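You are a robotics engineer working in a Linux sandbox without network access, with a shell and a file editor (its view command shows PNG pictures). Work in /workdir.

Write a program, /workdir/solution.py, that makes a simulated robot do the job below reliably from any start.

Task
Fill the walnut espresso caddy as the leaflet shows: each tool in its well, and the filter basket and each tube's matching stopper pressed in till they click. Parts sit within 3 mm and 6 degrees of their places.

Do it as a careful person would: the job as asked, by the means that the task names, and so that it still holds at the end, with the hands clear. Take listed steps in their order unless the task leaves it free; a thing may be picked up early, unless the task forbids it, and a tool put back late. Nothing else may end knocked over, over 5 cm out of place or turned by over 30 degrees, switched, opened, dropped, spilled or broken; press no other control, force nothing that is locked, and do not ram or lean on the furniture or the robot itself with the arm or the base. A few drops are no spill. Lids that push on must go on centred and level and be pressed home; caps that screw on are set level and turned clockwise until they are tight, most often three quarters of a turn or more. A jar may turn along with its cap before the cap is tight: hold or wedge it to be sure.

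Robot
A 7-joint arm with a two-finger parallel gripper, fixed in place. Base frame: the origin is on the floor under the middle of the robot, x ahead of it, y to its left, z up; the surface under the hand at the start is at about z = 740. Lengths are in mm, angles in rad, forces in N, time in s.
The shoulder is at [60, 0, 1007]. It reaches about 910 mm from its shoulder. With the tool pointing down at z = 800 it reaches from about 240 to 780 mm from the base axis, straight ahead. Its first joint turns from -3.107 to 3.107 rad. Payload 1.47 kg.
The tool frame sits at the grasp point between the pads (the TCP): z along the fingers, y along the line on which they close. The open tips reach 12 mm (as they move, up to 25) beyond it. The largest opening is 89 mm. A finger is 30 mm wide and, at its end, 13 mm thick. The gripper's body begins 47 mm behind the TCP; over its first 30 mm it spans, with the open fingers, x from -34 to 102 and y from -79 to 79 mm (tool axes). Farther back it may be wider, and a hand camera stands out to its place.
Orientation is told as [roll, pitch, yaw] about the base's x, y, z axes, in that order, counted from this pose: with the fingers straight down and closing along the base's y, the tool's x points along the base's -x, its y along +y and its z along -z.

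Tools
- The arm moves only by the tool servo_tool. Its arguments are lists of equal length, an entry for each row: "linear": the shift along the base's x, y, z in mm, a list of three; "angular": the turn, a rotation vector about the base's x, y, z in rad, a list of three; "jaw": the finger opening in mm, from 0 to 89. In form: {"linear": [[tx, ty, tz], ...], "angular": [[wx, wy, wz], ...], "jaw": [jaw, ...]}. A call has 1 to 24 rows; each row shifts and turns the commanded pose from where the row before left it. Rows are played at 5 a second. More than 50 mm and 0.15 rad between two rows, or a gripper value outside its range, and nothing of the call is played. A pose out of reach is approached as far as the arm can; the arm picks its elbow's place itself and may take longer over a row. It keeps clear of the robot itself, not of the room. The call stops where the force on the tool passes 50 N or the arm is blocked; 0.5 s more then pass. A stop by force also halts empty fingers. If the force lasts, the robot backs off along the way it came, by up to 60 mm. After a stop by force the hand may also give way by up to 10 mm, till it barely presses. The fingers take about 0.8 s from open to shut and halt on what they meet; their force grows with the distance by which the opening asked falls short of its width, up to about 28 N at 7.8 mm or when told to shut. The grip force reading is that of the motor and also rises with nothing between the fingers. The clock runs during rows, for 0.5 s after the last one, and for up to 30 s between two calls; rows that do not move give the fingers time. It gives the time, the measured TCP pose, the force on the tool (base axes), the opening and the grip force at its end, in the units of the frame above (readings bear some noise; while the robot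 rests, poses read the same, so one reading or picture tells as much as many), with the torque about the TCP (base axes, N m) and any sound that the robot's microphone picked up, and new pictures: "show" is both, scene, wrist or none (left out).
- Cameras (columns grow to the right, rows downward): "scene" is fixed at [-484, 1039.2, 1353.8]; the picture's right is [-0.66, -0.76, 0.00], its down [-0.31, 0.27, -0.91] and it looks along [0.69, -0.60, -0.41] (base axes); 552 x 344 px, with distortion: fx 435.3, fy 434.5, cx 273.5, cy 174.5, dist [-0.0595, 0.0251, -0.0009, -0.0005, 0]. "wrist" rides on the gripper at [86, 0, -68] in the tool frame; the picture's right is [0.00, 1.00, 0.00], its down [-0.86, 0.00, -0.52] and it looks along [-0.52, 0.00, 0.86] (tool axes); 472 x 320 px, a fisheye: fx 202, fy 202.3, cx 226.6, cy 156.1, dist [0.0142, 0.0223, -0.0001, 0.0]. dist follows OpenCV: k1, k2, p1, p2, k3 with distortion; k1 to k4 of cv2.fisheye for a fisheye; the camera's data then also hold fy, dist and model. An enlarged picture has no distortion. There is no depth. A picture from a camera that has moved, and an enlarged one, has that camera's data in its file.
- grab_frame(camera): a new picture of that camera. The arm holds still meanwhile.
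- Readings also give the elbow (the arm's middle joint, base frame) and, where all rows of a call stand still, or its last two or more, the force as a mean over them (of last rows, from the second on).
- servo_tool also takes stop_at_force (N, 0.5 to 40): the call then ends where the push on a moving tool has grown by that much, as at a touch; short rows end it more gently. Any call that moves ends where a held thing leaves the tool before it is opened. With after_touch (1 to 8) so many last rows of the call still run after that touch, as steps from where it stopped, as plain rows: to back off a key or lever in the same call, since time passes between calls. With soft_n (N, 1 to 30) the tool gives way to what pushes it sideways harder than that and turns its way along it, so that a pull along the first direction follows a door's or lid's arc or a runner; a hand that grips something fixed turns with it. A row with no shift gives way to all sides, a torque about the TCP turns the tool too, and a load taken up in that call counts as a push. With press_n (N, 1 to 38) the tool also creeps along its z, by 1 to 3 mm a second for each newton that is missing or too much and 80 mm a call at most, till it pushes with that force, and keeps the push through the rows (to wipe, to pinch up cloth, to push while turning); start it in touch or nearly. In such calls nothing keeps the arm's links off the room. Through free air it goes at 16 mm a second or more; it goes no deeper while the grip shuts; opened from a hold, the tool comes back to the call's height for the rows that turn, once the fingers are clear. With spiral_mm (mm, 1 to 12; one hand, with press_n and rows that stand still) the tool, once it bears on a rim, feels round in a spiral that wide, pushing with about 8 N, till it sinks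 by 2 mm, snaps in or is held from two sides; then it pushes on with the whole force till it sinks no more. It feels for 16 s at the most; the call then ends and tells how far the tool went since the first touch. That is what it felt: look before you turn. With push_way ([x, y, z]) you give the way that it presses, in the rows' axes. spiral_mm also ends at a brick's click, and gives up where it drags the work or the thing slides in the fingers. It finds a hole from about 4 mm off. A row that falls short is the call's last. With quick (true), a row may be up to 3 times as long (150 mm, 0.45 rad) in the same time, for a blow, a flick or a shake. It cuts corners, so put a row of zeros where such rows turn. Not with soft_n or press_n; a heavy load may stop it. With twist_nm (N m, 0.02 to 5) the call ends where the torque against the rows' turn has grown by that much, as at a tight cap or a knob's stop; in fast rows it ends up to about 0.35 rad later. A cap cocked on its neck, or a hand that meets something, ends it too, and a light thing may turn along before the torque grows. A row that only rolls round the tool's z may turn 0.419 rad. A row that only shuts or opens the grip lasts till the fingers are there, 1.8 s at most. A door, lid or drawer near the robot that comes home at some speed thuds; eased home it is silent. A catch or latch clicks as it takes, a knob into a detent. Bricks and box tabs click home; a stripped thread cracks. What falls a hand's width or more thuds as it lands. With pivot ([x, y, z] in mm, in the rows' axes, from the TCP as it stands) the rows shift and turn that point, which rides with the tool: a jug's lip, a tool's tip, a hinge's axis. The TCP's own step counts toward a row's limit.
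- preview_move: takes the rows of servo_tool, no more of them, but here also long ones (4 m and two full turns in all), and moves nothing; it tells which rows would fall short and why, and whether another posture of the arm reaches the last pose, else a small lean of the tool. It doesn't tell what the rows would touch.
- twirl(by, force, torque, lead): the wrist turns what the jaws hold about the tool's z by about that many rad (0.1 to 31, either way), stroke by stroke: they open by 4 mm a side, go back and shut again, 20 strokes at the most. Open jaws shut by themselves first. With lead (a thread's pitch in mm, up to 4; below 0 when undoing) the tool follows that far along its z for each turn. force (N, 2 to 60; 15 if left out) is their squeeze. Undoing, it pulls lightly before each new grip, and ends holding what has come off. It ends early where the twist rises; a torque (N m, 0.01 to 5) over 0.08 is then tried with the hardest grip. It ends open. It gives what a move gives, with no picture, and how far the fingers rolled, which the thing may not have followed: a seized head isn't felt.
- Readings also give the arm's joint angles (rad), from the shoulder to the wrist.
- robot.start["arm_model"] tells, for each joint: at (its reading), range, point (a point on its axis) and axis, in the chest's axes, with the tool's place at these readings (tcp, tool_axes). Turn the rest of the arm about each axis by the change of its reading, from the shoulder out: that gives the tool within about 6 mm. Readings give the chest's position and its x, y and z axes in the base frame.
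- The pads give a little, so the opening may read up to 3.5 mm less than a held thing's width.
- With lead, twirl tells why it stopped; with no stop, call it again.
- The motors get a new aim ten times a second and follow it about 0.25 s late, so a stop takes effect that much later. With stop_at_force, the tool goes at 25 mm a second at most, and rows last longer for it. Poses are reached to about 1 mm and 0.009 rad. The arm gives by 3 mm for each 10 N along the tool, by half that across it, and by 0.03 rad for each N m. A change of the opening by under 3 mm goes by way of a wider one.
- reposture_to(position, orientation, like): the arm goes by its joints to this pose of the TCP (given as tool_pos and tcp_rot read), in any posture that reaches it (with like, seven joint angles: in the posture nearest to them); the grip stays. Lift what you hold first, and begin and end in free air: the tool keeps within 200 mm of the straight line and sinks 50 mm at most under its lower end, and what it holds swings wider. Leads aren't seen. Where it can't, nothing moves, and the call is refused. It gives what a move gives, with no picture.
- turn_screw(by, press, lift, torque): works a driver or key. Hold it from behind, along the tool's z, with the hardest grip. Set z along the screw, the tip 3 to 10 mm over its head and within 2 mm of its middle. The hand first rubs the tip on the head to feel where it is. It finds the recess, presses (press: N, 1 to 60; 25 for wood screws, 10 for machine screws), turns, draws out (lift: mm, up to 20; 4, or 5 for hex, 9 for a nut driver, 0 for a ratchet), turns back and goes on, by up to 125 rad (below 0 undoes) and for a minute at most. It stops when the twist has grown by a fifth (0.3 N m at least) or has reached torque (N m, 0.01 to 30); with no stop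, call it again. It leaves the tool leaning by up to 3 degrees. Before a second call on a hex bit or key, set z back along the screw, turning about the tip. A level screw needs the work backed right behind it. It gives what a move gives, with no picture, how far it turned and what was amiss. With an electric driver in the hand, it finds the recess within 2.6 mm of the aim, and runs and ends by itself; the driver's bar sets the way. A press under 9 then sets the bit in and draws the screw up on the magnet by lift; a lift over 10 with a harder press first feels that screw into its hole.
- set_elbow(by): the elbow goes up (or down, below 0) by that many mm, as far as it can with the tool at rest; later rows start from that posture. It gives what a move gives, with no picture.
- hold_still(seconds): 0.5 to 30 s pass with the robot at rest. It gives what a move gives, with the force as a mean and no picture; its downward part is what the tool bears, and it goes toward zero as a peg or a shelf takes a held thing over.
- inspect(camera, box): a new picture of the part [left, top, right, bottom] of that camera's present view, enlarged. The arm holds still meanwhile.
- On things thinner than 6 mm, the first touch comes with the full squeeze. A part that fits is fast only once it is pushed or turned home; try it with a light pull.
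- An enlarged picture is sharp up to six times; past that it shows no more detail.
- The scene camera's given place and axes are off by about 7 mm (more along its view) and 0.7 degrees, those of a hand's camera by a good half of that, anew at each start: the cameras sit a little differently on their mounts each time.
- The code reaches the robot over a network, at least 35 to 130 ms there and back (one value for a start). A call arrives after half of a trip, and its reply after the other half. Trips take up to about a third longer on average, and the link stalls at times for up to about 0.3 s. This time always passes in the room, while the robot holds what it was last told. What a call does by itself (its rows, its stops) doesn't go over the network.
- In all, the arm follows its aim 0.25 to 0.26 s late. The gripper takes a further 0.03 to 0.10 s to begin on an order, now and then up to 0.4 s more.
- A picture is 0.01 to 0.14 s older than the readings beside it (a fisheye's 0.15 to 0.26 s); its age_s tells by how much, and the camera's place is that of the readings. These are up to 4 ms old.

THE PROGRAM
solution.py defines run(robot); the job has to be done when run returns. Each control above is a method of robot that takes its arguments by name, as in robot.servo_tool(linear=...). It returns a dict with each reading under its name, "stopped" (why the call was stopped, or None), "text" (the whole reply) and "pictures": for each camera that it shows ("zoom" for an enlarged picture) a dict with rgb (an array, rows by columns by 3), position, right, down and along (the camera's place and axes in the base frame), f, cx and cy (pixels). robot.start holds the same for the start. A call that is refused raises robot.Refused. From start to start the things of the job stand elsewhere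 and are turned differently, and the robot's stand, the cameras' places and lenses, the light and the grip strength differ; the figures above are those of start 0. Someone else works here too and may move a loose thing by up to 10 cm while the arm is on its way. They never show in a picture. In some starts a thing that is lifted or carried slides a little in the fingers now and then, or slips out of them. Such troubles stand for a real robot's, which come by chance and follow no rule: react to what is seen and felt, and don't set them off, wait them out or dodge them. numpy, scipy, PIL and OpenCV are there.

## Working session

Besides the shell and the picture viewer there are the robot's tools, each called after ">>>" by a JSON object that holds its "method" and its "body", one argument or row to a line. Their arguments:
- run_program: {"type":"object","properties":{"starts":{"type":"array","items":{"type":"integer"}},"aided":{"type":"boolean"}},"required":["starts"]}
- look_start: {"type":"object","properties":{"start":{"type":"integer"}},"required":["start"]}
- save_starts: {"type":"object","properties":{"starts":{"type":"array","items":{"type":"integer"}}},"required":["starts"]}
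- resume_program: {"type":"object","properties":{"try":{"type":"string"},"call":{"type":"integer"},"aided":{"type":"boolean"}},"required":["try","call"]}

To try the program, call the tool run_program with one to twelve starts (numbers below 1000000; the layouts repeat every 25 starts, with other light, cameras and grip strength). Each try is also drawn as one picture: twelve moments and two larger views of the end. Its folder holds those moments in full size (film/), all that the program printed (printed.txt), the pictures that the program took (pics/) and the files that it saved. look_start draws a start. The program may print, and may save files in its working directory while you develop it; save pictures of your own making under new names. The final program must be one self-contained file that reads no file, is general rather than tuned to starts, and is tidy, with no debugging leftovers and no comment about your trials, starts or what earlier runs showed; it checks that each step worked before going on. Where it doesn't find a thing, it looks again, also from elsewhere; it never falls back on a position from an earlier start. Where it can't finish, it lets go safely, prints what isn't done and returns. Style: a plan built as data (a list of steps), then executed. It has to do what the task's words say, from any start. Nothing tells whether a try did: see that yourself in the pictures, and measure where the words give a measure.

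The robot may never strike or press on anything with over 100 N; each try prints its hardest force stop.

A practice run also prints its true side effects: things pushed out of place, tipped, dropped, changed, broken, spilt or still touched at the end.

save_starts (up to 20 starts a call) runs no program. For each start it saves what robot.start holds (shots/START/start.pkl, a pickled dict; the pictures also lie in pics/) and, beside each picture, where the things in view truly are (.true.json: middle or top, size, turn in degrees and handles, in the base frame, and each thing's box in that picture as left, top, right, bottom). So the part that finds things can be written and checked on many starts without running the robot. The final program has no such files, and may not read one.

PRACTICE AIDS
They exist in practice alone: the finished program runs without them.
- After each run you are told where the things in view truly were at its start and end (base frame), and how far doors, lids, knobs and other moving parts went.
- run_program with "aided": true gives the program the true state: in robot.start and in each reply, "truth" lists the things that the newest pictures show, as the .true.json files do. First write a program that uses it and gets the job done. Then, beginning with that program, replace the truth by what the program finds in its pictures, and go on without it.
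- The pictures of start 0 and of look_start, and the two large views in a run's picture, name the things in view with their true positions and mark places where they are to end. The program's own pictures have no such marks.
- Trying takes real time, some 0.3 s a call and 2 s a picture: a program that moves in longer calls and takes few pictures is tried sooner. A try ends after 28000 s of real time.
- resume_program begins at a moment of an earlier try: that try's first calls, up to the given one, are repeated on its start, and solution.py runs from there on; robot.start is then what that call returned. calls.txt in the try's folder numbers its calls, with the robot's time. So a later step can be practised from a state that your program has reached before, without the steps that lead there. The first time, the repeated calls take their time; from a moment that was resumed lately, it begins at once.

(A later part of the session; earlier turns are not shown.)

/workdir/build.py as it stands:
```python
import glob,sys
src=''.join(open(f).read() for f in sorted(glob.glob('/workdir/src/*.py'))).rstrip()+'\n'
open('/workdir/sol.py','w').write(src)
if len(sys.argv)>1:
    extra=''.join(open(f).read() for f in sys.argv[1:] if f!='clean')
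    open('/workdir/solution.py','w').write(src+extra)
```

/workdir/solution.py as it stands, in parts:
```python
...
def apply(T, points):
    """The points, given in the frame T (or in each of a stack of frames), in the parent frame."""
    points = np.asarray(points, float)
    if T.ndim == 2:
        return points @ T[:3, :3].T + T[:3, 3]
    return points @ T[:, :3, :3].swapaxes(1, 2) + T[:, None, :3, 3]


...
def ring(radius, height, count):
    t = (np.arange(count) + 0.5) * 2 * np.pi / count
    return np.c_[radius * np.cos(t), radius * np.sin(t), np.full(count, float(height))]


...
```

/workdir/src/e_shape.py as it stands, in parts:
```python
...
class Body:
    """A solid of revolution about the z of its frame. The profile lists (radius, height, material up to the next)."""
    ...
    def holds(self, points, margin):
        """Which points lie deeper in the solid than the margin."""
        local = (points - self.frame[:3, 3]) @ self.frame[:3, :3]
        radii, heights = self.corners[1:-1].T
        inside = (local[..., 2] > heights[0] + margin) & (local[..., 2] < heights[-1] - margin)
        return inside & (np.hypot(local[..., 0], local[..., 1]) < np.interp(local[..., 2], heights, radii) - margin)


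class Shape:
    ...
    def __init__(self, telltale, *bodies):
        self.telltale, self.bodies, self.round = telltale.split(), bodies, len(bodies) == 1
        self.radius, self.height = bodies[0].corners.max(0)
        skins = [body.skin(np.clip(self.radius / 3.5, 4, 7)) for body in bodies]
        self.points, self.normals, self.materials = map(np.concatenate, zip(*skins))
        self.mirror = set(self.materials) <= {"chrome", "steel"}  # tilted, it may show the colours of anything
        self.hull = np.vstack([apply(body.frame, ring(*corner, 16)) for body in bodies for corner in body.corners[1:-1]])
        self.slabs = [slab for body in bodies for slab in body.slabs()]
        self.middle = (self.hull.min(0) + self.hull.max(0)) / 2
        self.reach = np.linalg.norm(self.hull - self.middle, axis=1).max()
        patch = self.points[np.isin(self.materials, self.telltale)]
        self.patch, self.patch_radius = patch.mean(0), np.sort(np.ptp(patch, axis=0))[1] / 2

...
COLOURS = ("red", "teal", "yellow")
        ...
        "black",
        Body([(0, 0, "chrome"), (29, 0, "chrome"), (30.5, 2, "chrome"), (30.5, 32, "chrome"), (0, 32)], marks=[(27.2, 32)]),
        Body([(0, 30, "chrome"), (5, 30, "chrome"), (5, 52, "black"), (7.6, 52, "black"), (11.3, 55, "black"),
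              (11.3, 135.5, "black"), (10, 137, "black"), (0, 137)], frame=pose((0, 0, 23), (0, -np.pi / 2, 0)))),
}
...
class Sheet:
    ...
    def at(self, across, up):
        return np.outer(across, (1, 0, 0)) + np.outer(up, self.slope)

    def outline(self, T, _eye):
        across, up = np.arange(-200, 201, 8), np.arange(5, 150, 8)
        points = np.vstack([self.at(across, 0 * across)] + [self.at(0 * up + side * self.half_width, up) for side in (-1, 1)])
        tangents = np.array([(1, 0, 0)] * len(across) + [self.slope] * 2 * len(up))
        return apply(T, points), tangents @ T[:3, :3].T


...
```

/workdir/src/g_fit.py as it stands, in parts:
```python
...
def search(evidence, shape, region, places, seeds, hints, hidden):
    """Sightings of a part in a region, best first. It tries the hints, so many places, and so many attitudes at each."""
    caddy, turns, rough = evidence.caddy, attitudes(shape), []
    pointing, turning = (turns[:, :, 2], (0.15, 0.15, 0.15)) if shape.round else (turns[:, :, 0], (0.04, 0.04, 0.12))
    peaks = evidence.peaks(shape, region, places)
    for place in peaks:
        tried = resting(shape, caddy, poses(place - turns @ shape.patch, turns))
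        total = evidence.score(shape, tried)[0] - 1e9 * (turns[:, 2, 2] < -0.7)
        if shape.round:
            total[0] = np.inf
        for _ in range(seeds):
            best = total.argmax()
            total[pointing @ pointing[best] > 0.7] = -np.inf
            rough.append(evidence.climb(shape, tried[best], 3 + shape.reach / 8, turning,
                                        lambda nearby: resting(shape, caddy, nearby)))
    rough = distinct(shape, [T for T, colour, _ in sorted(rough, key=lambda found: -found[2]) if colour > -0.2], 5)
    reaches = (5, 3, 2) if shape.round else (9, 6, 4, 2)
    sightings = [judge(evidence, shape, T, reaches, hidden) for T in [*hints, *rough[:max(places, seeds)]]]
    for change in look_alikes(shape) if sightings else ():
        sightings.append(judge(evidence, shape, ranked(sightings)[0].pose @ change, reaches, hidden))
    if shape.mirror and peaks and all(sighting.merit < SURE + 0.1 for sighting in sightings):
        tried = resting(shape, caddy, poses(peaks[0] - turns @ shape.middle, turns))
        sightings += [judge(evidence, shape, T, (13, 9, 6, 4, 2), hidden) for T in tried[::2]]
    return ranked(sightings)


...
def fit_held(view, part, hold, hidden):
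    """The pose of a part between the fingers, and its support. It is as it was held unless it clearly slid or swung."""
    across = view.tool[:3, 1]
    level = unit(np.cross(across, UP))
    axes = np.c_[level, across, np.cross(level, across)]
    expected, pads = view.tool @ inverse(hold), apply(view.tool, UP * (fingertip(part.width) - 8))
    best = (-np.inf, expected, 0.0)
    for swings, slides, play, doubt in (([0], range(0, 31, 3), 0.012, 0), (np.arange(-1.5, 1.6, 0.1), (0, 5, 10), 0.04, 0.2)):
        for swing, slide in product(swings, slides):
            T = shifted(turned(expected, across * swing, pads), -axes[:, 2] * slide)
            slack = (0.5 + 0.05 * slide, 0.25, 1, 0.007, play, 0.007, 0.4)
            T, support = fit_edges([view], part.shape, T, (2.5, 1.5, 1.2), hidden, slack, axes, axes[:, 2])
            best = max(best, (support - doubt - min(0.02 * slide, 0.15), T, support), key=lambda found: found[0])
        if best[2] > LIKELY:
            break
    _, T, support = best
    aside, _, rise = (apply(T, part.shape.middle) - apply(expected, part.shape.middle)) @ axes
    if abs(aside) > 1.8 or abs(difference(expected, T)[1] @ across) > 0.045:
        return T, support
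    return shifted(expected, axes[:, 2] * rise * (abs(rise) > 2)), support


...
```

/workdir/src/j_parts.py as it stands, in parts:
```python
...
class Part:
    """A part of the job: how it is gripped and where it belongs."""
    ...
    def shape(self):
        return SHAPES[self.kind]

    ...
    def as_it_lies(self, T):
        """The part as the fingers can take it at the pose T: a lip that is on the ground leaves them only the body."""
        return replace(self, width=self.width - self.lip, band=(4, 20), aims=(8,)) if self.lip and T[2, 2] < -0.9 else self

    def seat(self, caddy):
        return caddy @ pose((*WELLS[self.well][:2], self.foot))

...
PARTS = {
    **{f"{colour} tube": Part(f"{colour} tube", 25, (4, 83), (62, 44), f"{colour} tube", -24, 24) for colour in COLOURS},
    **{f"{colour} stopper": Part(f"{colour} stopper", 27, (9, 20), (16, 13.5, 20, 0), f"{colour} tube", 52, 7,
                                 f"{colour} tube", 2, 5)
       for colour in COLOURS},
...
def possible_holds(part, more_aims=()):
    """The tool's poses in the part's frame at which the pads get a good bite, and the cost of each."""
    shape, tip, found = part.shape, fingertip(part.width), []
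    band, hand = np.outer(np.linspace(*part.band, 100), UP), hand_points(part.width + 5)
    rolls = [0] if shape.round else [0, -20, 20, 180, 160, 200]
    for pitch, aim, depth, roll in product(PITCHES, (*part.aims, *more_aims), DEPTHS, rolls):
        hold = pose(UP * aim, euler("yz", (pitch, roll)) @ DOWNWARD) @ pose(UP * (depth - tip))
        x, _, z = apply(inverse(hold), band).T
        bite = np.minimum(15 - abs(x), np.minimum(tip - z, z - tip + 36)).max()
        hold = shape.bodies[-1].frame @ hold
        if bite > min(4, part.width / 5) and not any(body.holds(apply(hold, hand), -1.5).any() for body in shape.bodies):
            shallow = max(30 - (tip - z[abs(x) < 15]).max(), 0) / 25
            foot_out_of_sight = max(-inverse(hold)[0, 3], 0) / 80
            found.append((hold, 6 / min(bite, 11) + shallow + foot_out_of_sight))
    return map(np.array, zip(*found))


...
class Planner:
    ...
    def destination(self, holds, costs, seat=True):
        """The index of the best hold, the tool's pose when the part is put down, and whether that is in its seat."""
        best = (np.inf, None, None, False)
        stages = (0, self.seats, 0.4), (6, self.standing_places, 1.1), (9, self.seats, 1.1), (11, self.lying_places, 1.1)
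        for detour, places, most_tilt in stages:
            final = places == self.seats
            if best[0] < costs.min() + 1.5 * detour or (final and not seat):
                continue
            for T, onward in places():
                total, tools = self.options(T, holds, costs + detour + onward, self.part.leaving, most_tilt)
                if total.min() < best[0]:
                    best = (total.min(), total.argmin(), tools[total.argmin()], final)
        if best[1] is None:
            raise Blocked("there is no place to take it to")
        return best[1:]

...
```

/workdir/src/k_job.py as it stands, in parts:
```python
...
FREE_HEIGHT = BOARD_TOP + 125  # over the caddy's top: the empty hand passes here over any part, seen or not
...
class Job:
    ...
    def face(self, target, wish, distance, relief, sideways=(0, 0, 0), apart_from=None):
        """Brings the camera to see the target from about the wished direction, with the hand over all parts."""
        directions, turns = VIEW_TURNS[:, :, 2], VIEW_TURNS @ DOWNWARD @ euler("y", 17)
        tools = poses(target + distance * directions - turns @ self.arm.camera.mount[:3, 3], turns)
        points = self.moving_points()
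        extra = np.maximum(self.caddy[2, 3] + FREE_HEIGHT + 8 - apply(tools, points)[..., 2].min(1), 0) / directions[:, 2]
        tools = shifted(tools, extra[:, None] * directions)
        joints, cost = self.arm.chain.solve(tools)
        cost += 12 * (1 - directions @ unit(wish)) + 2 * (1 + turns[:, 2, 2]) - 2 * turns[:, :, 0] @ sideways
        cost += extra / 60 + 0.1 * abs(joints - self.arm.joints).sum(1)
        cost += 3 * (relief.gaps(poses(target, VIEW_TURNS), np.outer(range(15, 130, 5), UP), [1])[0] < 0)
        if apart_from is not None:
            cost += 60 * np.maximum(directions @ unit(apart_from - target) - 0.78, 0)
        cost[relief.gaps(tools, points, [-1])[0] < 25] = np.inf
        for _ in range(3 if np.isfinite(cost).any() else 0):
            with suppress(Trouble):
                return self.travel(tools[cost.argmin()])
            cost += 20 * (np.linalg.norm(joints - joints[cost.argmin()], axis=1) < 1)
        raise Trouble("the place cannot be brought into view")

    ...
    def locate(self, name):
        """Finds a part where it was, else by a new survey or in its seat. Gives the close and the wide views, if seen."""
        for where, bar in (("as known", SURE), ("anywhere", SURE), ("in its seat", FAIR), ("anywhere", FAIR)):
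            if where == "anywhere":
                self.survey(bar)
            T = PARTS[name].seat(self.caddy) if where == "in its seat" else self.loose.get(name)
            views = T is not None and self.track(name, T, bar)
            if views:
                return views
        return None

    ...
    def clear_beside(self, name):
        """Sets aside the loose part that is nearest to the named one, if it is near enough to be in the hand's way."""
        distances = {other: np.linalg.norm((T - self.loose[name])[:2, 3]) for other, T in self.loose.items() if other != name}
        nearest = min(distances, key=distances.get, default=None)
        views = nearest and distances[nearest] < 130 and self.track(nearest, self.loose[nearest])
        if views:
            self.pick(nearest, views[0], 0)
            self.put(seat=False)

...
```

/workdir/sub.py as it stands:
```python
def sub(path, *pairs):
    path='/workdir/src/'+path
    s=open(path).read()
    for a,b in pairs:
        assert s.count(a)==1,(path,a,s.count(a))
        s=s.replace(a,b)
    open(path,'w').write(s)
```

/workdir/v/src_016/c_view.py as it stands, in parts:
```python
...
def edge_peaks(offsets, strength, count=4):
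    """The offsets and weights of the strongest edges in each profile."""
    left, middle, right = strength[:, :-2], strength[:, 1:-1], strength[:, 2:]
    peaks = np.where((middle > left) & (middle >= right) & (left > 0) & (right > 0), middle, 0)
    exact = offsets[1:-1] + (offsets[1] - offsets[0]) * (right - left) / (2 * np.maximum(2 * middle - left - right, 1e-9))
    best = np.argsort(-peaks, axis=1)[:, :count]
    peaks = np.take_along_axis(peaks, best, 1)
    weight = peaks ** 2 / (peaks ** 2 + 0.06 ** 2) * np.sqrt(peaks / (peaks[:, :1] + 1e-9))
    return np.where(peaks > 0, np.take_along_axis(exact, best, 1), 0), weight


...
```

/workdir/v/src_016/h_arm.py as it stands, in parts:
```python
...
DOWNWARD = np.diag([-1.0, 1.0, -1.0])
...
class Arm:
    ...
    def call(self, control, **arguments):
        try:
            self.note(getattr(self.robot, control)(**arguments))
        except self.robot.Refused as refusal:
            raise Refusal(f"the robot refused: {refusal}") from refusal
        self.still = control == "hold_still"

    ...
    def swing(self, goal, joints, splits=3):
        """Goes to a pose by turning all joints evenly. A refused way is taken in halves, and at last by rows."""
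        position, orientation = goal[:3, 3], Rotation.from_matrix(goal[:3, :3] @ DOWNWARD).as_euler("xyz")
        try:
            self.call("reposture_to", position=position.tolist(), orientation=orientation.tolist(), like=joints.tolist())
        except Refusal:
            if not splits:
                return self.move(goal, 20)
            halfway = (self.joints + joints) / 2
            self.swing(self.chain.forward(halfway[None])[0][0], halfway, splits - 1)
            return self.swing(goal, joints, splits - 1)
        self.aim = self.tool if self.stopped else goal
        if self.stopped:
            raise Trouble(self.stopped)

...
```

```bash
cd /workdir; cp -r src src_bak_0030; python3 - <<'E'
import re,glob
from sub import sub
for f in glob.glob('src/*.py'):
    s=open(f).read()
    s=re.sub(r'^# -{20,} (.*)$',lambda m:'# '+'-'*(115-len(m[1]))+' '+m[1],s,flags=re.M)
    s=re.sub(r'^    # -{20,} (.*)$',lambda m:'    # '+'-'*(111-len(m[1]))+' '+m[1],s,flags=re.M)
    open(f,'w').write(s)
sub('c_view.py',("""    exact = offsets[1:-1] + (offsets[1] - offsets[0]) * (right - left) / (2 * np.maximum(2 * middle - left - right, 1e-9))
""","""    sharpness = np.maximum(2 * middle - left - right, 1e-9)
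    exact = offsets[1:-1] + (offsets[1] - offsets[0]) * (right - left) / (2 * sharpness)
"""))
sub('e_shape.py',("""        self.hull = np.vstack([apply(body.frame, ring(*corner, 16)) for body in bodies for corner in body.corners[1:-1]])
""","""        self.hull = np.vstack([apply(body.frame, ring(*corner, 16))
                               for body in bodies for corner in body.corners[1:-1]])
"""),("""        Body([(0, 0, "chrome"), (29, 0, "chrome"), (30.5, 2, "chrome"), (30.5, 32, "chrome"), (0, 32)], marks=[(27.2, 32)]),
""","""        Body([(0, 0, "chrome"), (29, 0, "chrome"), (30.5, 2, "chrome"), (30.5, 32, "chrome"), (0, 32)],
             marks=[(27.2, 32)]),
"""),("""        points = np.vstack([self.at(across, 0 * across)] + [self.at(0 * up + side * self.half_width, up) for side in (-1, 1)])
""","""        sides = [self.at(0 * up + side * self.half_width, up) for side in (-1, 1)]
        points = np.vstack([self.at(across, 0 * across), *sides])
"""))
sub('g_fit.py',('''    """Sightings of a part in a region, best first. It tries the hints, so many places, and so many attitudes at each."""
''','''    """Sightings of a part in a region, best first. It tries the hints, and so many attitudes at so many places."""
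'''),("""    for swings, slides, play, doubt in (([0], range(0, 31, 3), 0.012, 0), (np.arange(-1.5, 1.6, 0.1), (0, 5, 10), 0.04, 0.2)):
""","""    slid, swung = ([0], range(0, 31, 3), 0.012, 0), (np.arange(-1.5, 1.6, 0.1), (0, 5, 10), 0.04, 0.2)
    for swings, slides, play, doubt in (slid, swung):
"""))
sub('h_arm.py',("""            self.call("reposture_to", position=position.tolist(), orientation=orientation.tolist(), like=joints.tolist())
""","""            self.call("reposture_to", position=position, orientation=orientation, like=joints.tolist())
"""),("""        position, orientation = goal[:3, 3], Rotation.from_matrix(goal[:3, :3] @ DOWNWARD).as_euler("xyz")
""","""        position = goal[:3, 3].tolist()
        orientation = Rotation.from_matrix(goal[:3, :3] @ DOWNWARD).as_euler("xyz").tolist()
"""))
sub('j_parts.py',("""        return replace(self, width=self.width - self.lip, band=(4, 20), aims=(8,)) if self.lip and T[2, 2] < -0.9 else self
""","""        if self.lip and T[2, 2] < -0.9:
            return replace(self, width=self.width - self.lip, band=(4, 20), aims=(8,))
        return self
"""),("""    **{f"{colour} tube": Part(f"{colour} tube", 25, (4, 83), (62, 44), f"{colour} tube", -24, 24) for colour in COLOURS},
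""","""    **{f"{colour} tube": Part(f"{colour} tube", 25, (4, 83), (62, 44), f"{colour} tube", -24, 24)
       for colour in COLOURS},
"""),("""        if bite > min(4, part.width / 5) and not any(body.holds(apply(hold, hand), -1.5).any() for body in shape.bodies):
""","""        if bite <= min(4, part.width / 5):
            continue
        if not any(body.holds(apply(hold, hand), -1.5).any() for body in shape.bodies):
"""),("""        stages = (0, self.seats, 0.4), (6, self.standing_places, 1.1), (9, self.seats, 1.1), (11, self.lying_places, 1.1)
""","""        stages = ((0, self.seats, 0.4), (6, self.standing_places, 1.1), (9, self.seats, 1.1),
                  (11, self.lying_places, 1.1))
"""))
sub('k_job.py',("""        extra = np.maximum(self.caddy[2, 3] + FREE_HEIGHT + 8 - apply(tools, points)[..., 2].min(1), 0) / directions[:, 2]
""","""        lowest = apply(tools, points)[..., 2].min(1)
        extra = np.maximum(self.caddy[2, 3] + FREE_HEIGHT + 8 - lowest, 0) / directions[:, 2]
"""),('''"""Finds a part where it was, else by a new survey or in its seat. Gives the close and the wide views, if seen."""''','''"""Finds a part where it was, else by a new survey or in its seat. Gives its close and wide views, if seen."""'''),
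("""        distances = {other: np.linalg.norm((T - self.loose[name])[:2, 3]) for other, T in self.loose.items() if other != name}
""","""        distances = {other: np.linalg.norm((T - self.loose[name])[:2, 3])
                     for other, T in self.loose.items() if other != name}
"""))
E
python3 build.py clean; awk 'length>120{print FILENAME": "FNR": "length}' src/*.py; python3 - <<'E'
import ast,collections,re
s=open('/workdir/solution.py').read(); t=ast.parse(s)
cnt=collections.Counter(re.findall(r'[A-Za-z_]\w*',s))
names=set()
for n in ast.walk(t):
    if isinstance(n,(ast.FunctionDef,ast.ClassDef)): names.add(n.name)
    if isinstance(n,ast.Name) and isinstance(n.ctx,ast.Store): names.add(n.id)
    if isinstance(n,ast.Attribute) and isinstance(n.ctx,ast.Store): names.add(n.attr)
    if isinstance(n,ast.arg): names.add(n.arg)
print([n for n in names if cnt[n]<2])
for f in ast.walk(t):
    if isinstance(f,ast.FunctionDef):
        st={n.id for n in ast.walk(f) if isinstance(n,ast.Name) and isinstance(n.ctx,ast.Store)}|{a.arg for a in f.args.args}
        ld={n.id for n in ast.walk(f) if isinstance(n,ast.Name) and isinstance(n.ctx,ast.Load)}
        if st-ld-{'_','self'}: print(f.name,st-ld-{'_','self'})
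E
python3 -c "import solution"; wc -l solution.py
```

```text
['run', '_eye']
outline {'_eye'}
1725 solution.py
```

```bash
cd /workdir; python3 build.py dev.py
```

```text
(no output)
```

>>> {"method": "run_program", "body": {
  "starts": [337,338,339,340,341,342,343,344,345,346,347,348]
}}

```text
start 337: the program ran to its end; ended at 1353 s after 673 calls; force stops 0; side effects: none; picture: runs/029_start337/film.png
truly, at the start (base frame, mm): yellow bean tube middle [381.0, 559.0, 794.0], turned -39.0 degrees; red bean tube middle [428.0, 456.0, 794.0], turned 65.0 degrees; teal bean tube middle [590.0, 144.0, 794.0], turned 53.0 degrees; basket brush middle [589.0, 384.0, 806.0], turned -45.0 degrees; black dosing cup middle [319.0, 531.0, 781.0], turned 40.0 degrees; shot glass middle [559.0, 335.0, 780.0], turned -133.0 degrees; shot glass middle [539.0, 590.0, 761.0], turned 137.0 degrees; coffee tamper middle [225.0, 443.0, 789.0], turned 147.0 degrees; copper coffee leveller middle [223.0, 658.0, 764.0], turned -24.0 degrees; portafilter middle [743.0, 185.0, 766.0], turned 106.0 degrees; yellow tube stopper middle [622.0, 445.0, 752.0], turned -19.0 degrees; red tube stopper middle [181.0, 479.0, 762.0], turned 38.0 degrees; teal tube stopper middle [307.0, 749.0, 750.0], turned -26.0 degrees; filter basket middle [630.0, 40.0, 765.0], turned 92.0 degrees; walnut espresso caddy middle [432.0, 305.0, 774.0], turned -45.0 degrees; espresso caddy board middle [476.0, 349.0, 756.0], turned -45.0 degrees
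truly, at the end (base frame, mm): yellow bean tube middle [425.0, 375.0, 800.0], turned -102.0 degrees; red bean tube middle [368.0, 432.0, 800.0], turned 16.0 degrees; teal bean tube middle [397.0, 404.0, 800.0], turned -7.0 degrees; basket brush middle [448.0, 346.0, 812.0], turned -16.0 degrees; black dosing cup middle [480.0, 313.0, 791.0], turned 45.0 degrees; shot glass middle [555.0, 239.0, 794.0], turned 143.0 degrees; shot glass middle [520.0, 273.0, 794.0], turned -123.0 degrees; coffee tamper middle [320.0, 368.0, 807.0], turned 136.0 degrees; copper coffee leveller middle [368.0, 320.0, 787.0], turned -41.0 degrees; portafilter middle [454.0, 235.0, 789.0], turned -45.0 degrees; yellow tube stopper middle [425.0, 375.0, 845.0], turned 57.0 degrees; red tube stopper middle [368.0, 432.0, 845.0], turned 7.0 degrees; teal tube stopper middle [397.0, 404.0, 845.0], turned 19.0 degrees; filter basket middle [491.0, 197.0, 792.0], turned -156.0 degrees; walnut espresso caddy middle [432.0, 305.0, 774.0], turned -45.0 degrees; espresso caddy board middle [476.0, 349.0, 756.0], turned -45.0 degrees
inner glass: the fingers did not shut on it
The caddy is filled.

start 338: the program ran to its end; ended at 1101 s after 565 calls; force stops 0; side effects: none; picture: runs/029_start338/film.png
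truly, at the start (base frame, mm): yellow bean tube middle [489.0, -101.0, 794.0], turned 22.0 degrees; red bean tube middle [518.0, 30.0, 794.0], turned -107.0 degrees; teal bean tube middle [462.0, 98.0, 794.0], turned -60.0 degrees; basket brush middle [538.0, -295.0, 806.0], turned -90.0 degrees; black dosing cup middle [284.0, -7.0, 781.0], turned 42.0 degrees; shot glass middle [592.0, -221.0, 780.0], turned 64.0 degrees; shot glass middle [552.0, -530.0, 780.0], turned 85.0 degrees; coffee tamper middle [433.0, -10.0, 789.0], turned -90.0 degrees; copper coffee leveller middle [357.0, 101.0, 769.0], turned -49.0 degrees; portafilter middle [412.0, -578.0, 766.0], turned -81.0 degrees; yellow tube stopper middle [357.0, -14.0, 762.0], turned -131.0 degrees; red tube stopper middle [520.0, 169.0, 750.0], turned 13.0 degrees; teal tube stopper middle [590.0, 60.0, 762.0], turned 88.0 degrees; filter basket middle [286.0, -538.0, 765.0], turned -144.0 degrees; walnut espresso caddy middle [371.0, -240.0, 774.0], turned -90.0 degrees; espresso caddy board middle [433.0, -240.0, 756.0], turned -90.0 degrees
truly, at the end (base frame, mm): yellow bean tube middle [416.0, -185.0, 800.0], turned 80.0 degrees; red bean tube middle [415.0, -106.0, 800.0], turned 136.0 degrees; teal bean tube middle [415.0, -145.0, 800.0], turned -43.0 degrees; basket brush middle [411.0, -223.0, 812.0], turned -154.0 degrees; black dosing cup middle [411.0, -270.0, 791.0], turned -15.0 degrees; shot glass middle [411.0, -374.0, 794.0], turned -11.0 degrees; shot glass middle [411.0, -325.0, 794.0], turned 36.0 degrees; coffee tamper middle [336.0, -117.0, 807.0], turned 112.0 degrees; copper coffee leveller middle [337.0, -184.0, 787.0], turned -62.0 degrees; portafilter middle [336.0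, -305.0, 789.0], turned -91.0 degrees; yellow tube stopper middle [416.0, -185.0, 845.0], turned -23.0 degrees; red tube stopper middle [415.0, -106.0, 845.0], turned -135.0 degrees; teal tube stopper middle [415.0, -145.0, 845.0], turned -106.0 degrees; filter basket middle [335.0, -358.0, 792.0], turned -89.0 degrees; walnut espresso caddy middle [371.0, -240.0, 774.0], turned -90.0 degrees; espresso caddy board middle [433.0, -240.0, 756.0], turned -90.0 degrees
The caddy is filled.

start 339: the program ran to its end; ended at 1242 s after 617 calls; force stops 0; side effects: none; picture: runs/029_start339/film.png
truly, at the start (base frame, mm): yellow bean tube middle [615.0, -256.0, 782.0], turned 116.0 degrees; red bean tube middle [590.0, -26.0, 794.0], turned -22.0 degrees; teal bean tube middle [650.0, -182.0, 753.0], turned 91.0 degrees; basket brush middle [538.0, -195.0, 806.0], turned -90.0 degrees; black dosing cup middle [470.0, 192.0, 781.0], turned 52.0 degrees; shot glass middle [276.0, 237.0, 780.0], turned 91.0 degrees; shot glass middle [366.0, -479.0, 780.0], turned 115.0 degrees; coffee tamper middle [578.0, 51.0, 789.0], turned 177.0 degrees; copper coffee leveller middle [361.0, 212.0, 769.0], turned -157.0 degrees; portafilter middle [512.0, -467.0, 766.0], turned -4.0 degrees; yellow tube stopper middle [586.0, 156.0, 762.0], turned -60.0 degrees; red tube stopper middle [389.0, 283.0, 750.0], turned 110.0 degrees; teal tube stopper middle [532.0, 277.0, 750.0], turned -103.0 degrees; filter basket middle [306.0, -356.0, 765.0], turned 34.0 degrees; walnut espresso caddy middle [371.0, -140.0, 774.0], turned -90.0 degrees; espresso caddy board middle [433.0, -140.0, 756.0], turned -90.0 degrees
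truly, at the end (base frame, mm): yellow bean tube middle [416.0, -85.0, 800.0], turned -137.0 degrees; red bean tube middle [416.0, -5.0, 800.0], turned 53.0 degrees; teal bean tube middle [416.0, -45.0, 800.0], turned 162.0 degrees; basket brush middle [412.0, -123.0, 812.0], turned -59.0 degrees; black dosing cup middle [411.0, -169.0, 791.0], turned 42.0 degrees; shot glass middle [411.0, -274.0, 794.0], turned -27.0 degrees; shot glass middle [411.0, -225.0, 794.0], turned 170.0 degrees; coffee tamper middle [336.0, -16.0, 807.0], turned -167.0 degrees; copper coffee leveller middle [336.0, -84.0, 787.0], turned -147.0 degrees; portafilter middle [336.0, -205.0, 789.0], turned -90.0 degrees; yellow tube stopper middle [416.0, -85.0, 845.0], turned 154.0 degrees; red tube stopper middle [416.0, -5.0, 845.0], turned 142.0 degrees; teal tube stopper middle [416.0, -45.0, 845.0], turned -114.0 degrees; filter basket middle [336.0, -258.0, 792.0], turned -41.0 degrees; walnut espresso caddy middle [371.0, -140.0, 774.0], turned -90.0 degrees; espresso caddy board middle [433.0, -140.0, 756.0], turned -90.0 degrees
The caddy is filled.

start 340: the program ran to its end; ended at 1188 s after 621 calls; force stops 0; side effects: none; picture: runs/029_start340/film.png
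truly, at the start (base frame, mm): yellow bean tube middle [488.0, 376.0, 794.0], turned -79.0 degrees; red bean tube middle [387.0, 291.0, 794.0], turned -94.0 degrees; teal bean tube middle [721.0, 180.0, 794.0], turned 19.0 degrees; basket brush middle [660.0, 172.0, 806.0], turned -45.0 degrees; black dosing cup middle [239.0, 250.0, 781.0], turned 136.0 degrees; shot glass middle [455.0, 442.0, 780.0], turned 84.0 degrees; shot glass middle [831.0, 38.0, 780.0], turned 174.0 degrees; coffee tamper middle [369.0, 536.0, 782.0], turned -31.0 degrees; copper coffee leveller middle [182.0, 351.0, 763.0], turned -25.0 degrees; portafilter middle [768.0, -152.0, 766.0], turned -104.0 degrees; yellow tube stopper middle [434.0, 325.0, 762.0], turned -131.0 degrees; red tube stopper middle [371.0, 424.0, 762.0], turned -13.0 degrees; teal tube stopper middle [649.0, 250.0, 762.0], turned 101.0 degrees; filter basket middle [606.0, -105.0, 765.0], turned -134.0 degrees; espresso caddy leaflet middle [601.0, 526.0, 873.0], turned -45.0 degrees; walnut espresso caddy middle [503.0, 93.0, 774.0], turned -45.0 degrees
truly, at the end (base frame, mm): yellow bean tube middle [496.0, 164.0, 800.0], turned 76.0 degrees; red bean tube middle [439.0, 220.0, 800.0], turned -95.0 degrees; teal bean tube middle [467.0, 192.0, 800.0], turned -175.0 degrees; basket brush middle [519.0, 133.0, 812.0], turned 147.0 degrees; black dosing cup middle [551.0, 101.0, 791.0], turned -28.0 degrees; shot glass middle [626.0, 26.0, 794.0], turned 73.0 degrees; shot glass middle [591.0, 61.0, 794.0], turned -78.0 degrees; coffee tamper middle [390.0, 156.0, 807.0], turned -32.0 degrees; copper coffee leveller middle [439.0, 108.0, 787.0], turned -71.0 degrees; portafilter middle [524.0, 23.0, 789.0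], turned -46.0 degrees; yellow tube stopper middle [496.0, 164.0, 845.0], turned 57.0 degrees; red tube stopper middle [439.0, 220.0, 845.0], turned 23.0 degrees; teal tube stopper middle [467.0, 192.0, 845.0], turned 26.0 degrees; filter basket middle [561.0, -15.0, 792.0], turned -34.0 degrees; walnut espresso caddy middle [503.0, 93.0, 774.0], turned -45.0 degrees; espresso caddy board middle [547.0, 137.0, 756.0], turned -45.0 degrees
tamper: the held thing left the tool; the commanded pose is now the measured one
The caddy is filled.

start 341: the program ran to its end; ended at 1373 s after 700 calls; force stops 0; side effects: none; picture: runs/029_start341/film.png
truly, at the start (base frame, mm): yellow bean tube middle [745.0, 270.0, 782.0], turned 78.0 degrees; red bean tube middle [343.0, 469.0, 794.0], turned 111.0 degrees; teal bean tube middle [673.0, 364.0, 765.0], turned -20.0 degrees; basket brush middle [695.0, 207.0, 806.0], turned -45.0 degrees; black dosing cup middle [395.0, 517.0, 781.0], turned -152.0 degrees; shot glass middle [244.0, 406.0, 773.0], turned 4.0 degrees; shot glass middle [738.0, 118.0, 780.0], turned 51.0 degrees; coffee tamper middle [154.0, 376.0, 761.0], turned 54.0 degrees; copper coffee leveller middle [263.0, 284.0, 769.0], turned 129.0 degrees; portafilter middle [871.0, -39.0, 766.0], turned -77.0 degrees; yellow tube stopper middle [387.0, 316.0, 762.0], turned 159.0 degrees; red tube stopper middle [565.0, 412.0, 762.0], turned 0.0 degrees; teal tube stopper middle [499.0, 376.0, 762.0], turned 70.0 degrees; filter basket middle [670.0, -156.0, 762.0], turned -173.0 degrees; walnut espresso caddy middle [538.0, 128.0, 774.0], turned -45.0 degrees; espresso caddy board middle [582.0, 172.0, 756.0], turned -45.0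 degrees
truly, at the end (base frame, mm): yellow bean tube middle [531.0, 199.0, 800.0], turned -179.0 degrees; red bean tube middle [475.0, 255.0, 800.0], turned -174.0 degrees; teal bean tube middle [502.0, 227.0, 800.0], turned -117.0 degrees; basket brush middle [554.0, 169.0, 812.0], turned -13.0 degrees; black dosing cup middle [587.0, 135.0, 791.0], turned -134.0 degrees; shot glass middle [662.0, 62.0, 794.0], turned -179.0 degrees; shot glass middle [627.0, 97.0, 794.0], turned 106.0 degrees; coffee tamper middle [426.0, 191.0, 807.0], turned 87.0 degrees; copper coffee leveller middle [474.0, 143.0, 787.0], turned 93.0 degrees; portafilter middle [559.0, 58.0, 789.0], turned -45.0 degrees; yellow tube stopper middle [531.0, 199.0, 845.0], turned -1.0 degrees; red tube stopper middle [475.0, 255.0, 845.0], turned 125.0 degrees; teal tube stopper middle [502.0, 227.0, 845.0], turned 70.0 degrees; filter basket middle [597.0, 21.0, 792.0], turned 174.0 degrees; walnut espresso caddy middle [538.0, 128.0, 774.0], turned -45.0 degrees; espresso caddy board middle [582.0, 172.0, 756.0], turned -45.0 degrees
red stopper: it is no longer where it was
The caddy is filled.

start 342: the program ran to its end; ended at 1261 s after 630 calls; force stops 0; side effects: none; picture: runs/029_start342/film.png
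truly, at the start (base frame, mm): yellow bean tube middle [499.0, 431.0, 782.0], turned 165.0 degrees; red bean tube middle [460.0, 285.0, 794.0], turned -81.0 degrees; teal bean tube middle [579.0, 22.0, 794.0], turned 28.0 degrees; basket brush middle [589.0, 243.0, 806.0], turned -45.0 degrees; black dosing cup middle [251.0, 418.0, 781.0], turned 57.0 degrees; shot glass middle [127.0, 434.0, 773.0], turned 92.0 degrees; shot glass middle [725.0, 149.0, 780.0], turned 140.0 degrees; coffee tamper middle [392.0, 607.0, 760.0], turned 172.0 degrees; copper coffee leveller middle [173.0, 313.0, 769.0], turned -161.0 degrees; portafilter middle [634.0, -103.0, 766.0], turned -168.0 degrees; yellow tube stopper middle [349.0, 393.0, 762.0], turned -82.0 degrees; red tube stopper middle [303.0, 483.0, 762.0], turned -89.0 degrees; teal tube stopper middle [251.0, 507.0, 762.0], turned 137.0 degrees; filter basket middle [621.0, 191.0, 765.0], turned 27.0 degrees; walnut espresso caddy middle [432.0, 164.0, 774.0], turned -45.0 degrees; espresso caddy board middle [476.0, 207.0, 756.0], turned -45.0 degrees
truly, at the end (base frame, mm): yellow bean tube middle [425.0, 234.0, 800.0], turned -163.0 degrees; red bean tube middle [369.0, 291.0, 800.0], turned -96.0 degrees; teal bean tube middle [396.0, 262.0, 800.0], turned -165.0 degrees; basket brush middle [449.0, 203.0, 812.0], turned -38.0 degrees; black dosing cup middle [481.0, 171.0, 791.0], turned 17.0 degrees; shot glass middle [520.0, 131.0, 794.0], turned -90.0 degrees; shot glass middle [555.0, 97.0, 794.0], turned 86.0 degrees; coffee tamper middle [320.0, 227.0, 807.0], turned 72.0 degrees; copper coffee leveller middle [368.0, 179.0, 787.0], turned -154.0 degrees; portafilter middle [453.0, 93.0, 789.0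], turned -46.0 degrees; yellow tube stopper middle [425.0, 234.0, 845.0], turned -82.0 degrees; red tube stopper middle [369.0, 291.0, 845.0], turned 52.0 degrees; teal tube stopper middle [396.0, 262.0, 845.0], turned 177.0 degrees; filter basket middle [490.0, 55.0, 792.0], turned 146.0 degrees; walnut espresso caddy middle [432.0, 164.0, 774.0], turned -45.0 degrees; espresso caddy board middle [476.0, 207.0, 756.0], turned -45.0 degrees
The caddy is filled.

start 343: the program ran to its end; ended at 1229 s after 630 calls; force stops 0; side effects: none; picture: runs/029_start343/film.png
truly, at the start (base frame, mm): yellow bean tube middle [223.0, 542.0, 782.0], turned -92.0 degrees; red bean tube middle [256.0, 419.0, 794.0], turned -102.0 degrees; teal bean tube middle [752.0, 169.0, 794.0], turned 84.0 degrees; basket brush middle [624.0, 278.0, 806.0], turned -45.0 degrees; black dosing cup middle [295.0, 614.0, 769.0], turned -173.0 degrees; shot glass middle [250.0, 247.0, 774.0], turned -49.0 degrees; shot glass middle [552.0, 497.0, 765.0], turned 128.0 degrees; coffee tamper middle [576.0, 388.0, 789.0], turned 177.0 degrees; copper coffee leveller middle [190.0, 395.0, 769.0], turned 137.0 degrees; portafilter middle [721.0, -31.0, 766.0], turned -71.0 degrees; yellow tube stopper middle [445.0, 496.0, 762.0], turned 102.0 degrees; red tube stopper middle [428.0, 426.0, 762.0], turned -13.0 degrees; teal tube stopper middle [392.0, 569.0, 762.0], turned 172.0 degrees; filter basket middle [664.0, 230.0, 765.0], turned -88.0 degrees; walnut espresso caddy middle [468.0, 199.0, 774.0], turned -45.0 degrees; espresso caddy board middle [511.0, 243.0, 756.0], turned -45.0 degrees
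truly, at the end (base frame, mm): yellow bean tube middle [460.0, 270.0, 800.0], turned 102.0 degrees; red bean tube middle [403.0, 326.0, 800.0], turned -26.0 degrees; teal bean tube middle [432.0, 297.0, 800.0], turned -161.0 degrees; basket brush middle [484.0, 240.0, 812.0], turned 170.0 degrees; black dosing cup middle [516.0, 207.0, 791.0], turned 174.0 degrees; shot glass middle [591.0, 132.0, 794.0], turned -140.0 degrees; shot glass middle [556.0, 167.0, 794.0], turned 26.0 degrees; coffee tamper middle [355.0, 262.0, 807.0], turned -169.0 degrees; copper coffee leveller middle [403.0, 213.0, 787.0], turned 96.0 degrees; portafilter middle [489.0, 129.0, 789.0], turned -45.0 degrees; yellow tube stopper middle [460.0, 270.0, 845.0], turned 120.0 degrees; red tube stopper middle [403.0, 326.0, 845.0], turned -32.0 degrees; teal tube stopper middle [432.0, 297.0, 845.0], turned 10.0 degrees; filter basket middle [526.0, 91.0, 792.0], turned -143.0 degrees; walnut espresso caddy middle [468.0, 199.0, 774.0], turned -45.0 degrees; espresso caddy board middle [511.0, 243.0, 756.0], turned -45.0 degrees
The caddy is filled.

start 344: the program ran to its end; ended at 1171 s after 627 calls; force stops 0; side effects: none; picture: runs/029_start344/film.png
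truly, at the start (base frame, mm): yellow bean tube middle [533.0, 358.0, 794.0], turned 15.0 degrees; red bean tube middle [683.0, 435.0, 752.0], turned -45.0 degrees; teal bean tube middle [749.0, 185.0, 794.0], turned 28.0 degrees; basket brush middle [624.0, 349.0, 806.0], turned -45.0 degrees; black dosing cup middle [268.0, 590.0, 781.0], turned 95.0 degrees; shot glass middle [257.0, 405.0, 780.0], turned -152.0 degrees; shot glass middle [711.0, 315.0, 780.0], turned 67.0 degrees; coffee tamper middle [335.0, 515.0, 789.0], turned 91.0 degrees; copper coffee leveller middle [146.0, 524.0, 763.0], turned 20.0 degrees; portafilter middle [695.0, 7.0, 766.0], turned 72.0 degrees; yellow tube stopper middle [479.0, 560.0, 762.0], turned -140.0 degrees; red tube stopper middle [361.0, 656.0, 762.0], turned -121.0 degrees; teal tube stopper middle [542.0, 499.0, 762.0], turned -164.0 degrees; filter basket middle [578.0, 64.0, 765.0], turned 28.0 degrees; walnut espresso caddy middle [468.0, 270.0, 774.0], turned -45.0 degrees; espresso caddy board middle [511.0, 313.0, 756.0], turned -45.0 degrees
truly, at the end (base frame, mm): yellow bean tube middle [461.0, 341.0, 800.0], turned 120.0 degrees; red bean tube middle [404.0, 397.0, 800.0], turned 144.0 degrees; teal bean tube middle [432.0, 368.0, 800.0], turned 150.0 degrees; basket brush middle [483.0, 310.0, 812.0], turned 136.0 degrees; black dosing cup middle [517.0, 278.0, 791.0], turned -63.0 degrees; shot glass middle [556.0, 237.0, 794.0], turned 130.0 degrees; shot glass middle [591.0, 204.0, 794.0], turned -11.0 degrees; coffee tamper middle [355.0, 333.0, 807.0], turned 3.0 degrees; copper coffee leveller middle [403.0, 284.0, 787.0], turned 153.0 degrees; portafilter middle [489.0, 200.0, 789.0], turned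 -45.0 degrees; yellow tube stopper middle [461.0, 341.0, 845.0], turned 123.0 degrees; red tube stopper middle [404.0, 397.0, 845.0], turned -51.0 degrees; teal tube stopper middle [432.0, 368.0, 845.0], turned -52.0 degrees; filter basket middle [526.0, 162.0, 792.0], turned 129.0 degrees; walnut espresso caddy middle [468.0, 270.0, 774.0], turned -45.0 degrees; espresso caddy board middle [511.0, 313.0, 756.0], turned -45.0 degrees
The caddy is filled.

start 345: the program ran to its end; ended at 1414 s after 699 calls; force stops 0; side effects: none; picture: runs/029_start345/film.png
truly, at the start (base frame, mm): yellow bean tube middle [367.0, 685.0, 752.0], turned -47.0 degrees; red bean tube middle [273.0, 458.0, 794.0], turned 4.0 degrees; teal bean tube middle [671.0, 111.0, 794.0], turned -152.0 degrees; basket brush middle [554.0, 349.0, 806.0], turned -45.0 degrees; black dosing cup middle [162.0, 604.0, 775.0], turned -35.0 degrees; shot glass middle [160.0, 373.0, 780.0], turned 151.0 degrees; shot glass middle [667.0, 272.0, 780.0], turned 66.0 degrees; coffee tamper middle [503.0, 536.0, 760.0], turned 107.0 degrees; copper coffee leveller middle [94.0, 535.0, 764.0], turned 172.0 degrees; portafilter middle [523.0, -1.0, 763.0], turned -31.0 degrees; yellow tube stopper middle [156.0, 476.0, 762.0], turned 32.0 degrees; red tube stopper middle [380.0, 566.0, 762.0], turned -46.0 degrees; teal tube stopper middle [334.0, 483.0, 762.0], turned -87.0 degrees; filter basket middle [702.0, 200.0, 765.0], turned 122.0 degrees; walnut espresso caddy middle [397.0, 270.0, 774.0], turned -45.0 degrees
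truly, at the end (base frame, mm): yellow bean tube middle [390.0, 340.0, 800.0], turned 172.0 degrees; red bean tube middle [334.0, 397.0, 800.0], turned 23.0 degrees; teal bean tube middle [361.0, 368.0, 800.0], turned -60.0 degrees; basket brush middle [413.0, 310.0, 812.0], turned -57.0 degrees; black dosing cup middle [445.0, 278.0, 791.0], turned 174.0 degrees; shot glass middle [520.0, 203.0, 794.0], turned 16.0 degrees; shot glass middle [485.0, 238.0, 794.0], turned 63.0 degrees; coffee tamper middle [284.0, 333.0, 807.0], turned 21.0 degrees; copper coffee leveller middle [333.0, 285.0, 787.0], turned -134.0 degrees; portafilter middle [418.0, 200.0, 789.0], turned -45.0 degrees; yellow tube stopper middle [390.0, 340.0, 845.0], turned -103.0 degrees; red tube stopper middle [334.0, 397.0, 845.0], turned -30.0 degrees; teal tube stopper middle [361.0, 368.0, 845.0], turned 153.0 degrees; filter basket middle [456.0, 162.0, 792.0], turned 166.0 degrees; walnut espresso caddy middle [397.0, 270.0, 774.0], turned -45.0 degrees; espresso caddy board middle [441.0, 313.0, 756.0], turned -45.0 degrees
The caddy is filled.

start 346: the program ran to its end; ended at 1428 s after 708 calls; force stops 0; side effects: none; picture: runs/029_start346/film.png
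truly, at the start (base frame, mm): yellow bean tube middle [436.0, 436.0, 794.0], turned 146.0 degrees; red bean tube middle [641.0, 268.0, 794.0], turned 128.0 degrees; teal bean tube middle [325.0, 508.0, 794.0], turned -131.0 degrees; basket brush middle [554.0, 349.0, 806.0], turned -45.0 degrees; black dosing cup middle [185.0, 529.0, 781.0], turned 138.0 degrees; shot glass middle [472.0, 598.0, 761.0], turned 140.0 degrees; shot glass middle [643.0, 373.0, 768.0], turned -171.0 degrees; coffee tamper middle [174.0, 416.0, 789.0], turned 21.0 degrees; copper coffee leveller middle [102.0, 554.0, 757.0], turned -57.0 degrees; portafilter middle [701.0, 114.0, 766.0], turned 170.0 degrees; yellow tube stopper middle [187.0, 311.0, 750.0], turned 34.0 degrees; red tube stopper middle [260.0, 413.0, 762.0], turned -151.0 degrees; teal tube stopper middle [480.0, 366.0, 762.0], turned 164.0 degrees; filter basket middle [575.0, 52.0, 765.0], turned -75.0 degrees; walnut espresso caddy middle [397.0, 270.0, 774.0], turned -45.0 degrees; espresso caddy board middle [440.0, 313.0, 756.0], turned -45.0 degrees
truly, at the end (base frame, mm): yellow bean tube middle [389.0, 341.0, 800.0], turned -145.0 degrees; red bean tube middle [333.0, 397.0, 800.0], turned 171.0 degrees; teal bean tube middle [361.0, 369.0, 800.0], turned -39.0 degrees; basket brush middle [413.0, 310.0, 812.0], turned -110.0 degrees; black dosing cup middle [446.0, 277.0, 791.0], turned 96.0 degrees; shot glass middle [520.0, 203.0, 794.0], turned -108.0 degrees; shot glass middle [485.0, 238.0, 794.0], turned 108.0 degrees; coffee tamper middle [284.0, 333.0, 807.0], turned -133.0 degrees; copper coffee leveller middle [333.0, 284.0, 787.0], turned 54.0 degrees; portafilter middle [418.0, 200.0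, 789.0], turned -45.0 degrees; yellow tube stopper middle [389.0, 341.0, 845.0], turned -49.0 degrees; red tube stopper middle [333.0, 397.0, 845.0], turned 28.0 degrees; teal tube stopper middle [361.0, 369.0, 845.0], turned 76.0 degrees; filter basket middle [455.0, 162.0, 792.0], turned 38.0 degrees; walnut espresso caddy middle [397.0, 270.0, 774.0], turned -45.0 degrees; espresso caddy board middle [440.0, 313.0, 756.0], turned -45.0 degrees
cup: it slipped out of the fingers
tamper: the fingers did not shut on it
basket: the held thing left the tool; the commanded pose is now the measured one
The caddy is filled.

start 347: the program ran to its end; ended at 1190 s after 621 calls; force stops 0; side effects: none; picture: runs/029_start347/film.png
truly, at the start (base frame, mm): yellow bean tube middle [372.0, 351.0, 794.0], turned 172.0 degrees; red bean tube middle [489.0, 258.0, 794.0], turned 116.0 degrees; teal bean tube middle [641.0, 255.0, 794.0], turned 42.0 degrees; basket brush middle [624.0, 207.0, 806.0], turned -45.0 degrees; black dosing cup middle [313.0, 543.0, 775.0], turned 28.0 degrees; shot glass middle [272.0, 453.0, 780.0], turned 90.0 degrees; shot glass middle [650.0, 128.0, 780.0], turned 58.0 degrees; coffee tamper middle [101.0, 402.0, 760.0], turned -91.0 degrees; copper coffee leveller middle [396.0, 440.0, 769.0], turned -4.0 degrees; portafilter middle [786.0, -13.0, 766.0], turned -100.0 degrees; yellow tube stopper middle [515.0, 390.0, 762.0], turned 12.0 degrees; red tube stopper middle [322.0, 327.0, 762.0], turned -46.0 degrees; teal tube stopper middle [194.0, 247.0, 752.0], turned -36.0 degrees; filter basket middle [629.0, -146.0, 765.0], turned 90.0 degrees; walnut espresso caddy middle [468.0, 128.0, 774.0],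 turned -45.0 degrees; espresso caddy board middle [511.0, 172.0, 756.0], turned -45.0 degrees
truly, at the end (base frame, mm): yellow bean tube middle [460.0, 199.0, 800.0], turned -51.0 degrees; red bean tube middle [404.0, 256.0, 800.0], turned 146.0 degrees; teal bean tube middle [433.0, 227.0, 800.0], turned 110.0 degrees; basket brush middle [484.0, 168.0, 812.0], turned -16.0 degrees; black dosing cup middle [517.0, 136.0, 791.0], turned 12.0 degrees; shot glass middle [590.0, 62.0, 794.0], turned 32.0 degrees; shot glass middle [556.0, 96.0, 794.0], turned -50.0 degrees; coffee tamper middle [355.0, 191.0, 807.0], turned -64.0 degrees; copper coffee leveller middle [404.0, 143.0, 787.0], turned 82.0 degrees; portafilter middle [488.0, 58.0, 789.0], turned -45.0 degrees; yellow tube stopper middle [460.0, 199.0, 845.0], turned 57.0 degrees; red tube stopper middle [404.0, 256.0, 845.0], turned -61.0 degrees; teal tube stopper middle [433.0, 227.0, 845.0], turned -161.0 degrees; filter basket middle [526.0, 20.0, 792.0], turned 63.0 degrees; walnut espresso caddy middle [468.0, 128.0, 774.0], turned -45.0 degrees; espresso caddy board middle [511.0, 172.0, 756.0], turned -45.0 degrees
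The caddy is filled.

start 348: the program ran to its end; ended at 1172 s after 612 calls; force stops 0; side effects: none; picture: runs/029_start348/film.png
truly, at the start (base frame, mm): yellow bean tube middle [351.0, 593.0, 782.0], turned 5.0 degrees; red bean tube middle [504.0, 335.0, 794.0], turned 103.0 degrees; teal bean tube middle [700.0, 164.0, 794.0], turned 82.0 degrees; basket brush middle [660.0, 243.0, 806.0], turned -45.0 degrees; black dosing cup middle [546.0, 455.0, 777.0], turned -129.0 degrees; shot glass middle [181.0, 316.0, 774.0], turned -149.0 degrees; shot glass middle [844.0, 38.0, 780.0], turned -36.0 degrees; coffee tamper middle [291.0, 265.0, 789.0], turned -124.0 degrees; copper coffee leveller middle [346.0, 330.0, 769.0], turned -110.0 degrees; portafilter middle [753.0, 15.0, 769.0], turned -45.0 degrees; yellow tube stopper middle [224.0, 470.0, 750.0], turned -77.0 degrees; red tube stopper middle [402.0, 427.0, 762.0], turned -15.0 degrees; teal tube stopper middle [250.0, 346.0, 762.0], turned 169.0 degrees; filter basket middle [661.0, -18.0, 765.0], turned -26.0 degrees
truly, at the end (base frame, mm): yellow bean tube middle [496.0, 234.0, 800.0], turned -111.0 degrees; red bean tube middle [439.0, 290.0, 800.0], turned -44.0 degrees; teal bean tube middle [467.0, 263.0, 800.0], turned 39.0 degrees; basket brush middle [519.0, 204.0, 812.0], turned -113.0 degrees; black dosing cup middle [552.0, 172.0, 791.0], turned 42.0 degrees; shot glass middle [626.0, 97.0, 794.0], turned 107.0 degrees; shot glass middle [591.0, 132.0, 794.0], turned 94.0 degrees; coffee tamper middle [391.0, 227.0, 807.0], turned 118.0 degrees; copper coffee leveller middle [439.0, 179.0, 787.0], turned 2.0 degrees; portafilter middle [524.0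, 93.0, 789.0], turned -46.0 degrees; yellow tube stopper middle [496.0, 234.0, 845.0], turned -165.0 degrees; red tube stopper middle [439.0, 290.0, 845.0], turned -176.0 degrees; teal tube stopper middle [467.0, 263.0, 845.0], turned -53.0 degrees; filter basket middle [561.0, 55.0, 792.0], turned 41.0 degrees; walnut espresso caddy middle [503.0, 164.0, 774.0], turned -45.0 degrees; espresso caddy board middle [547.0, 207.0, 756.0], turned -45.0 degrees
yellow stopper: it is no longer where it was
The caddy is filled.
```

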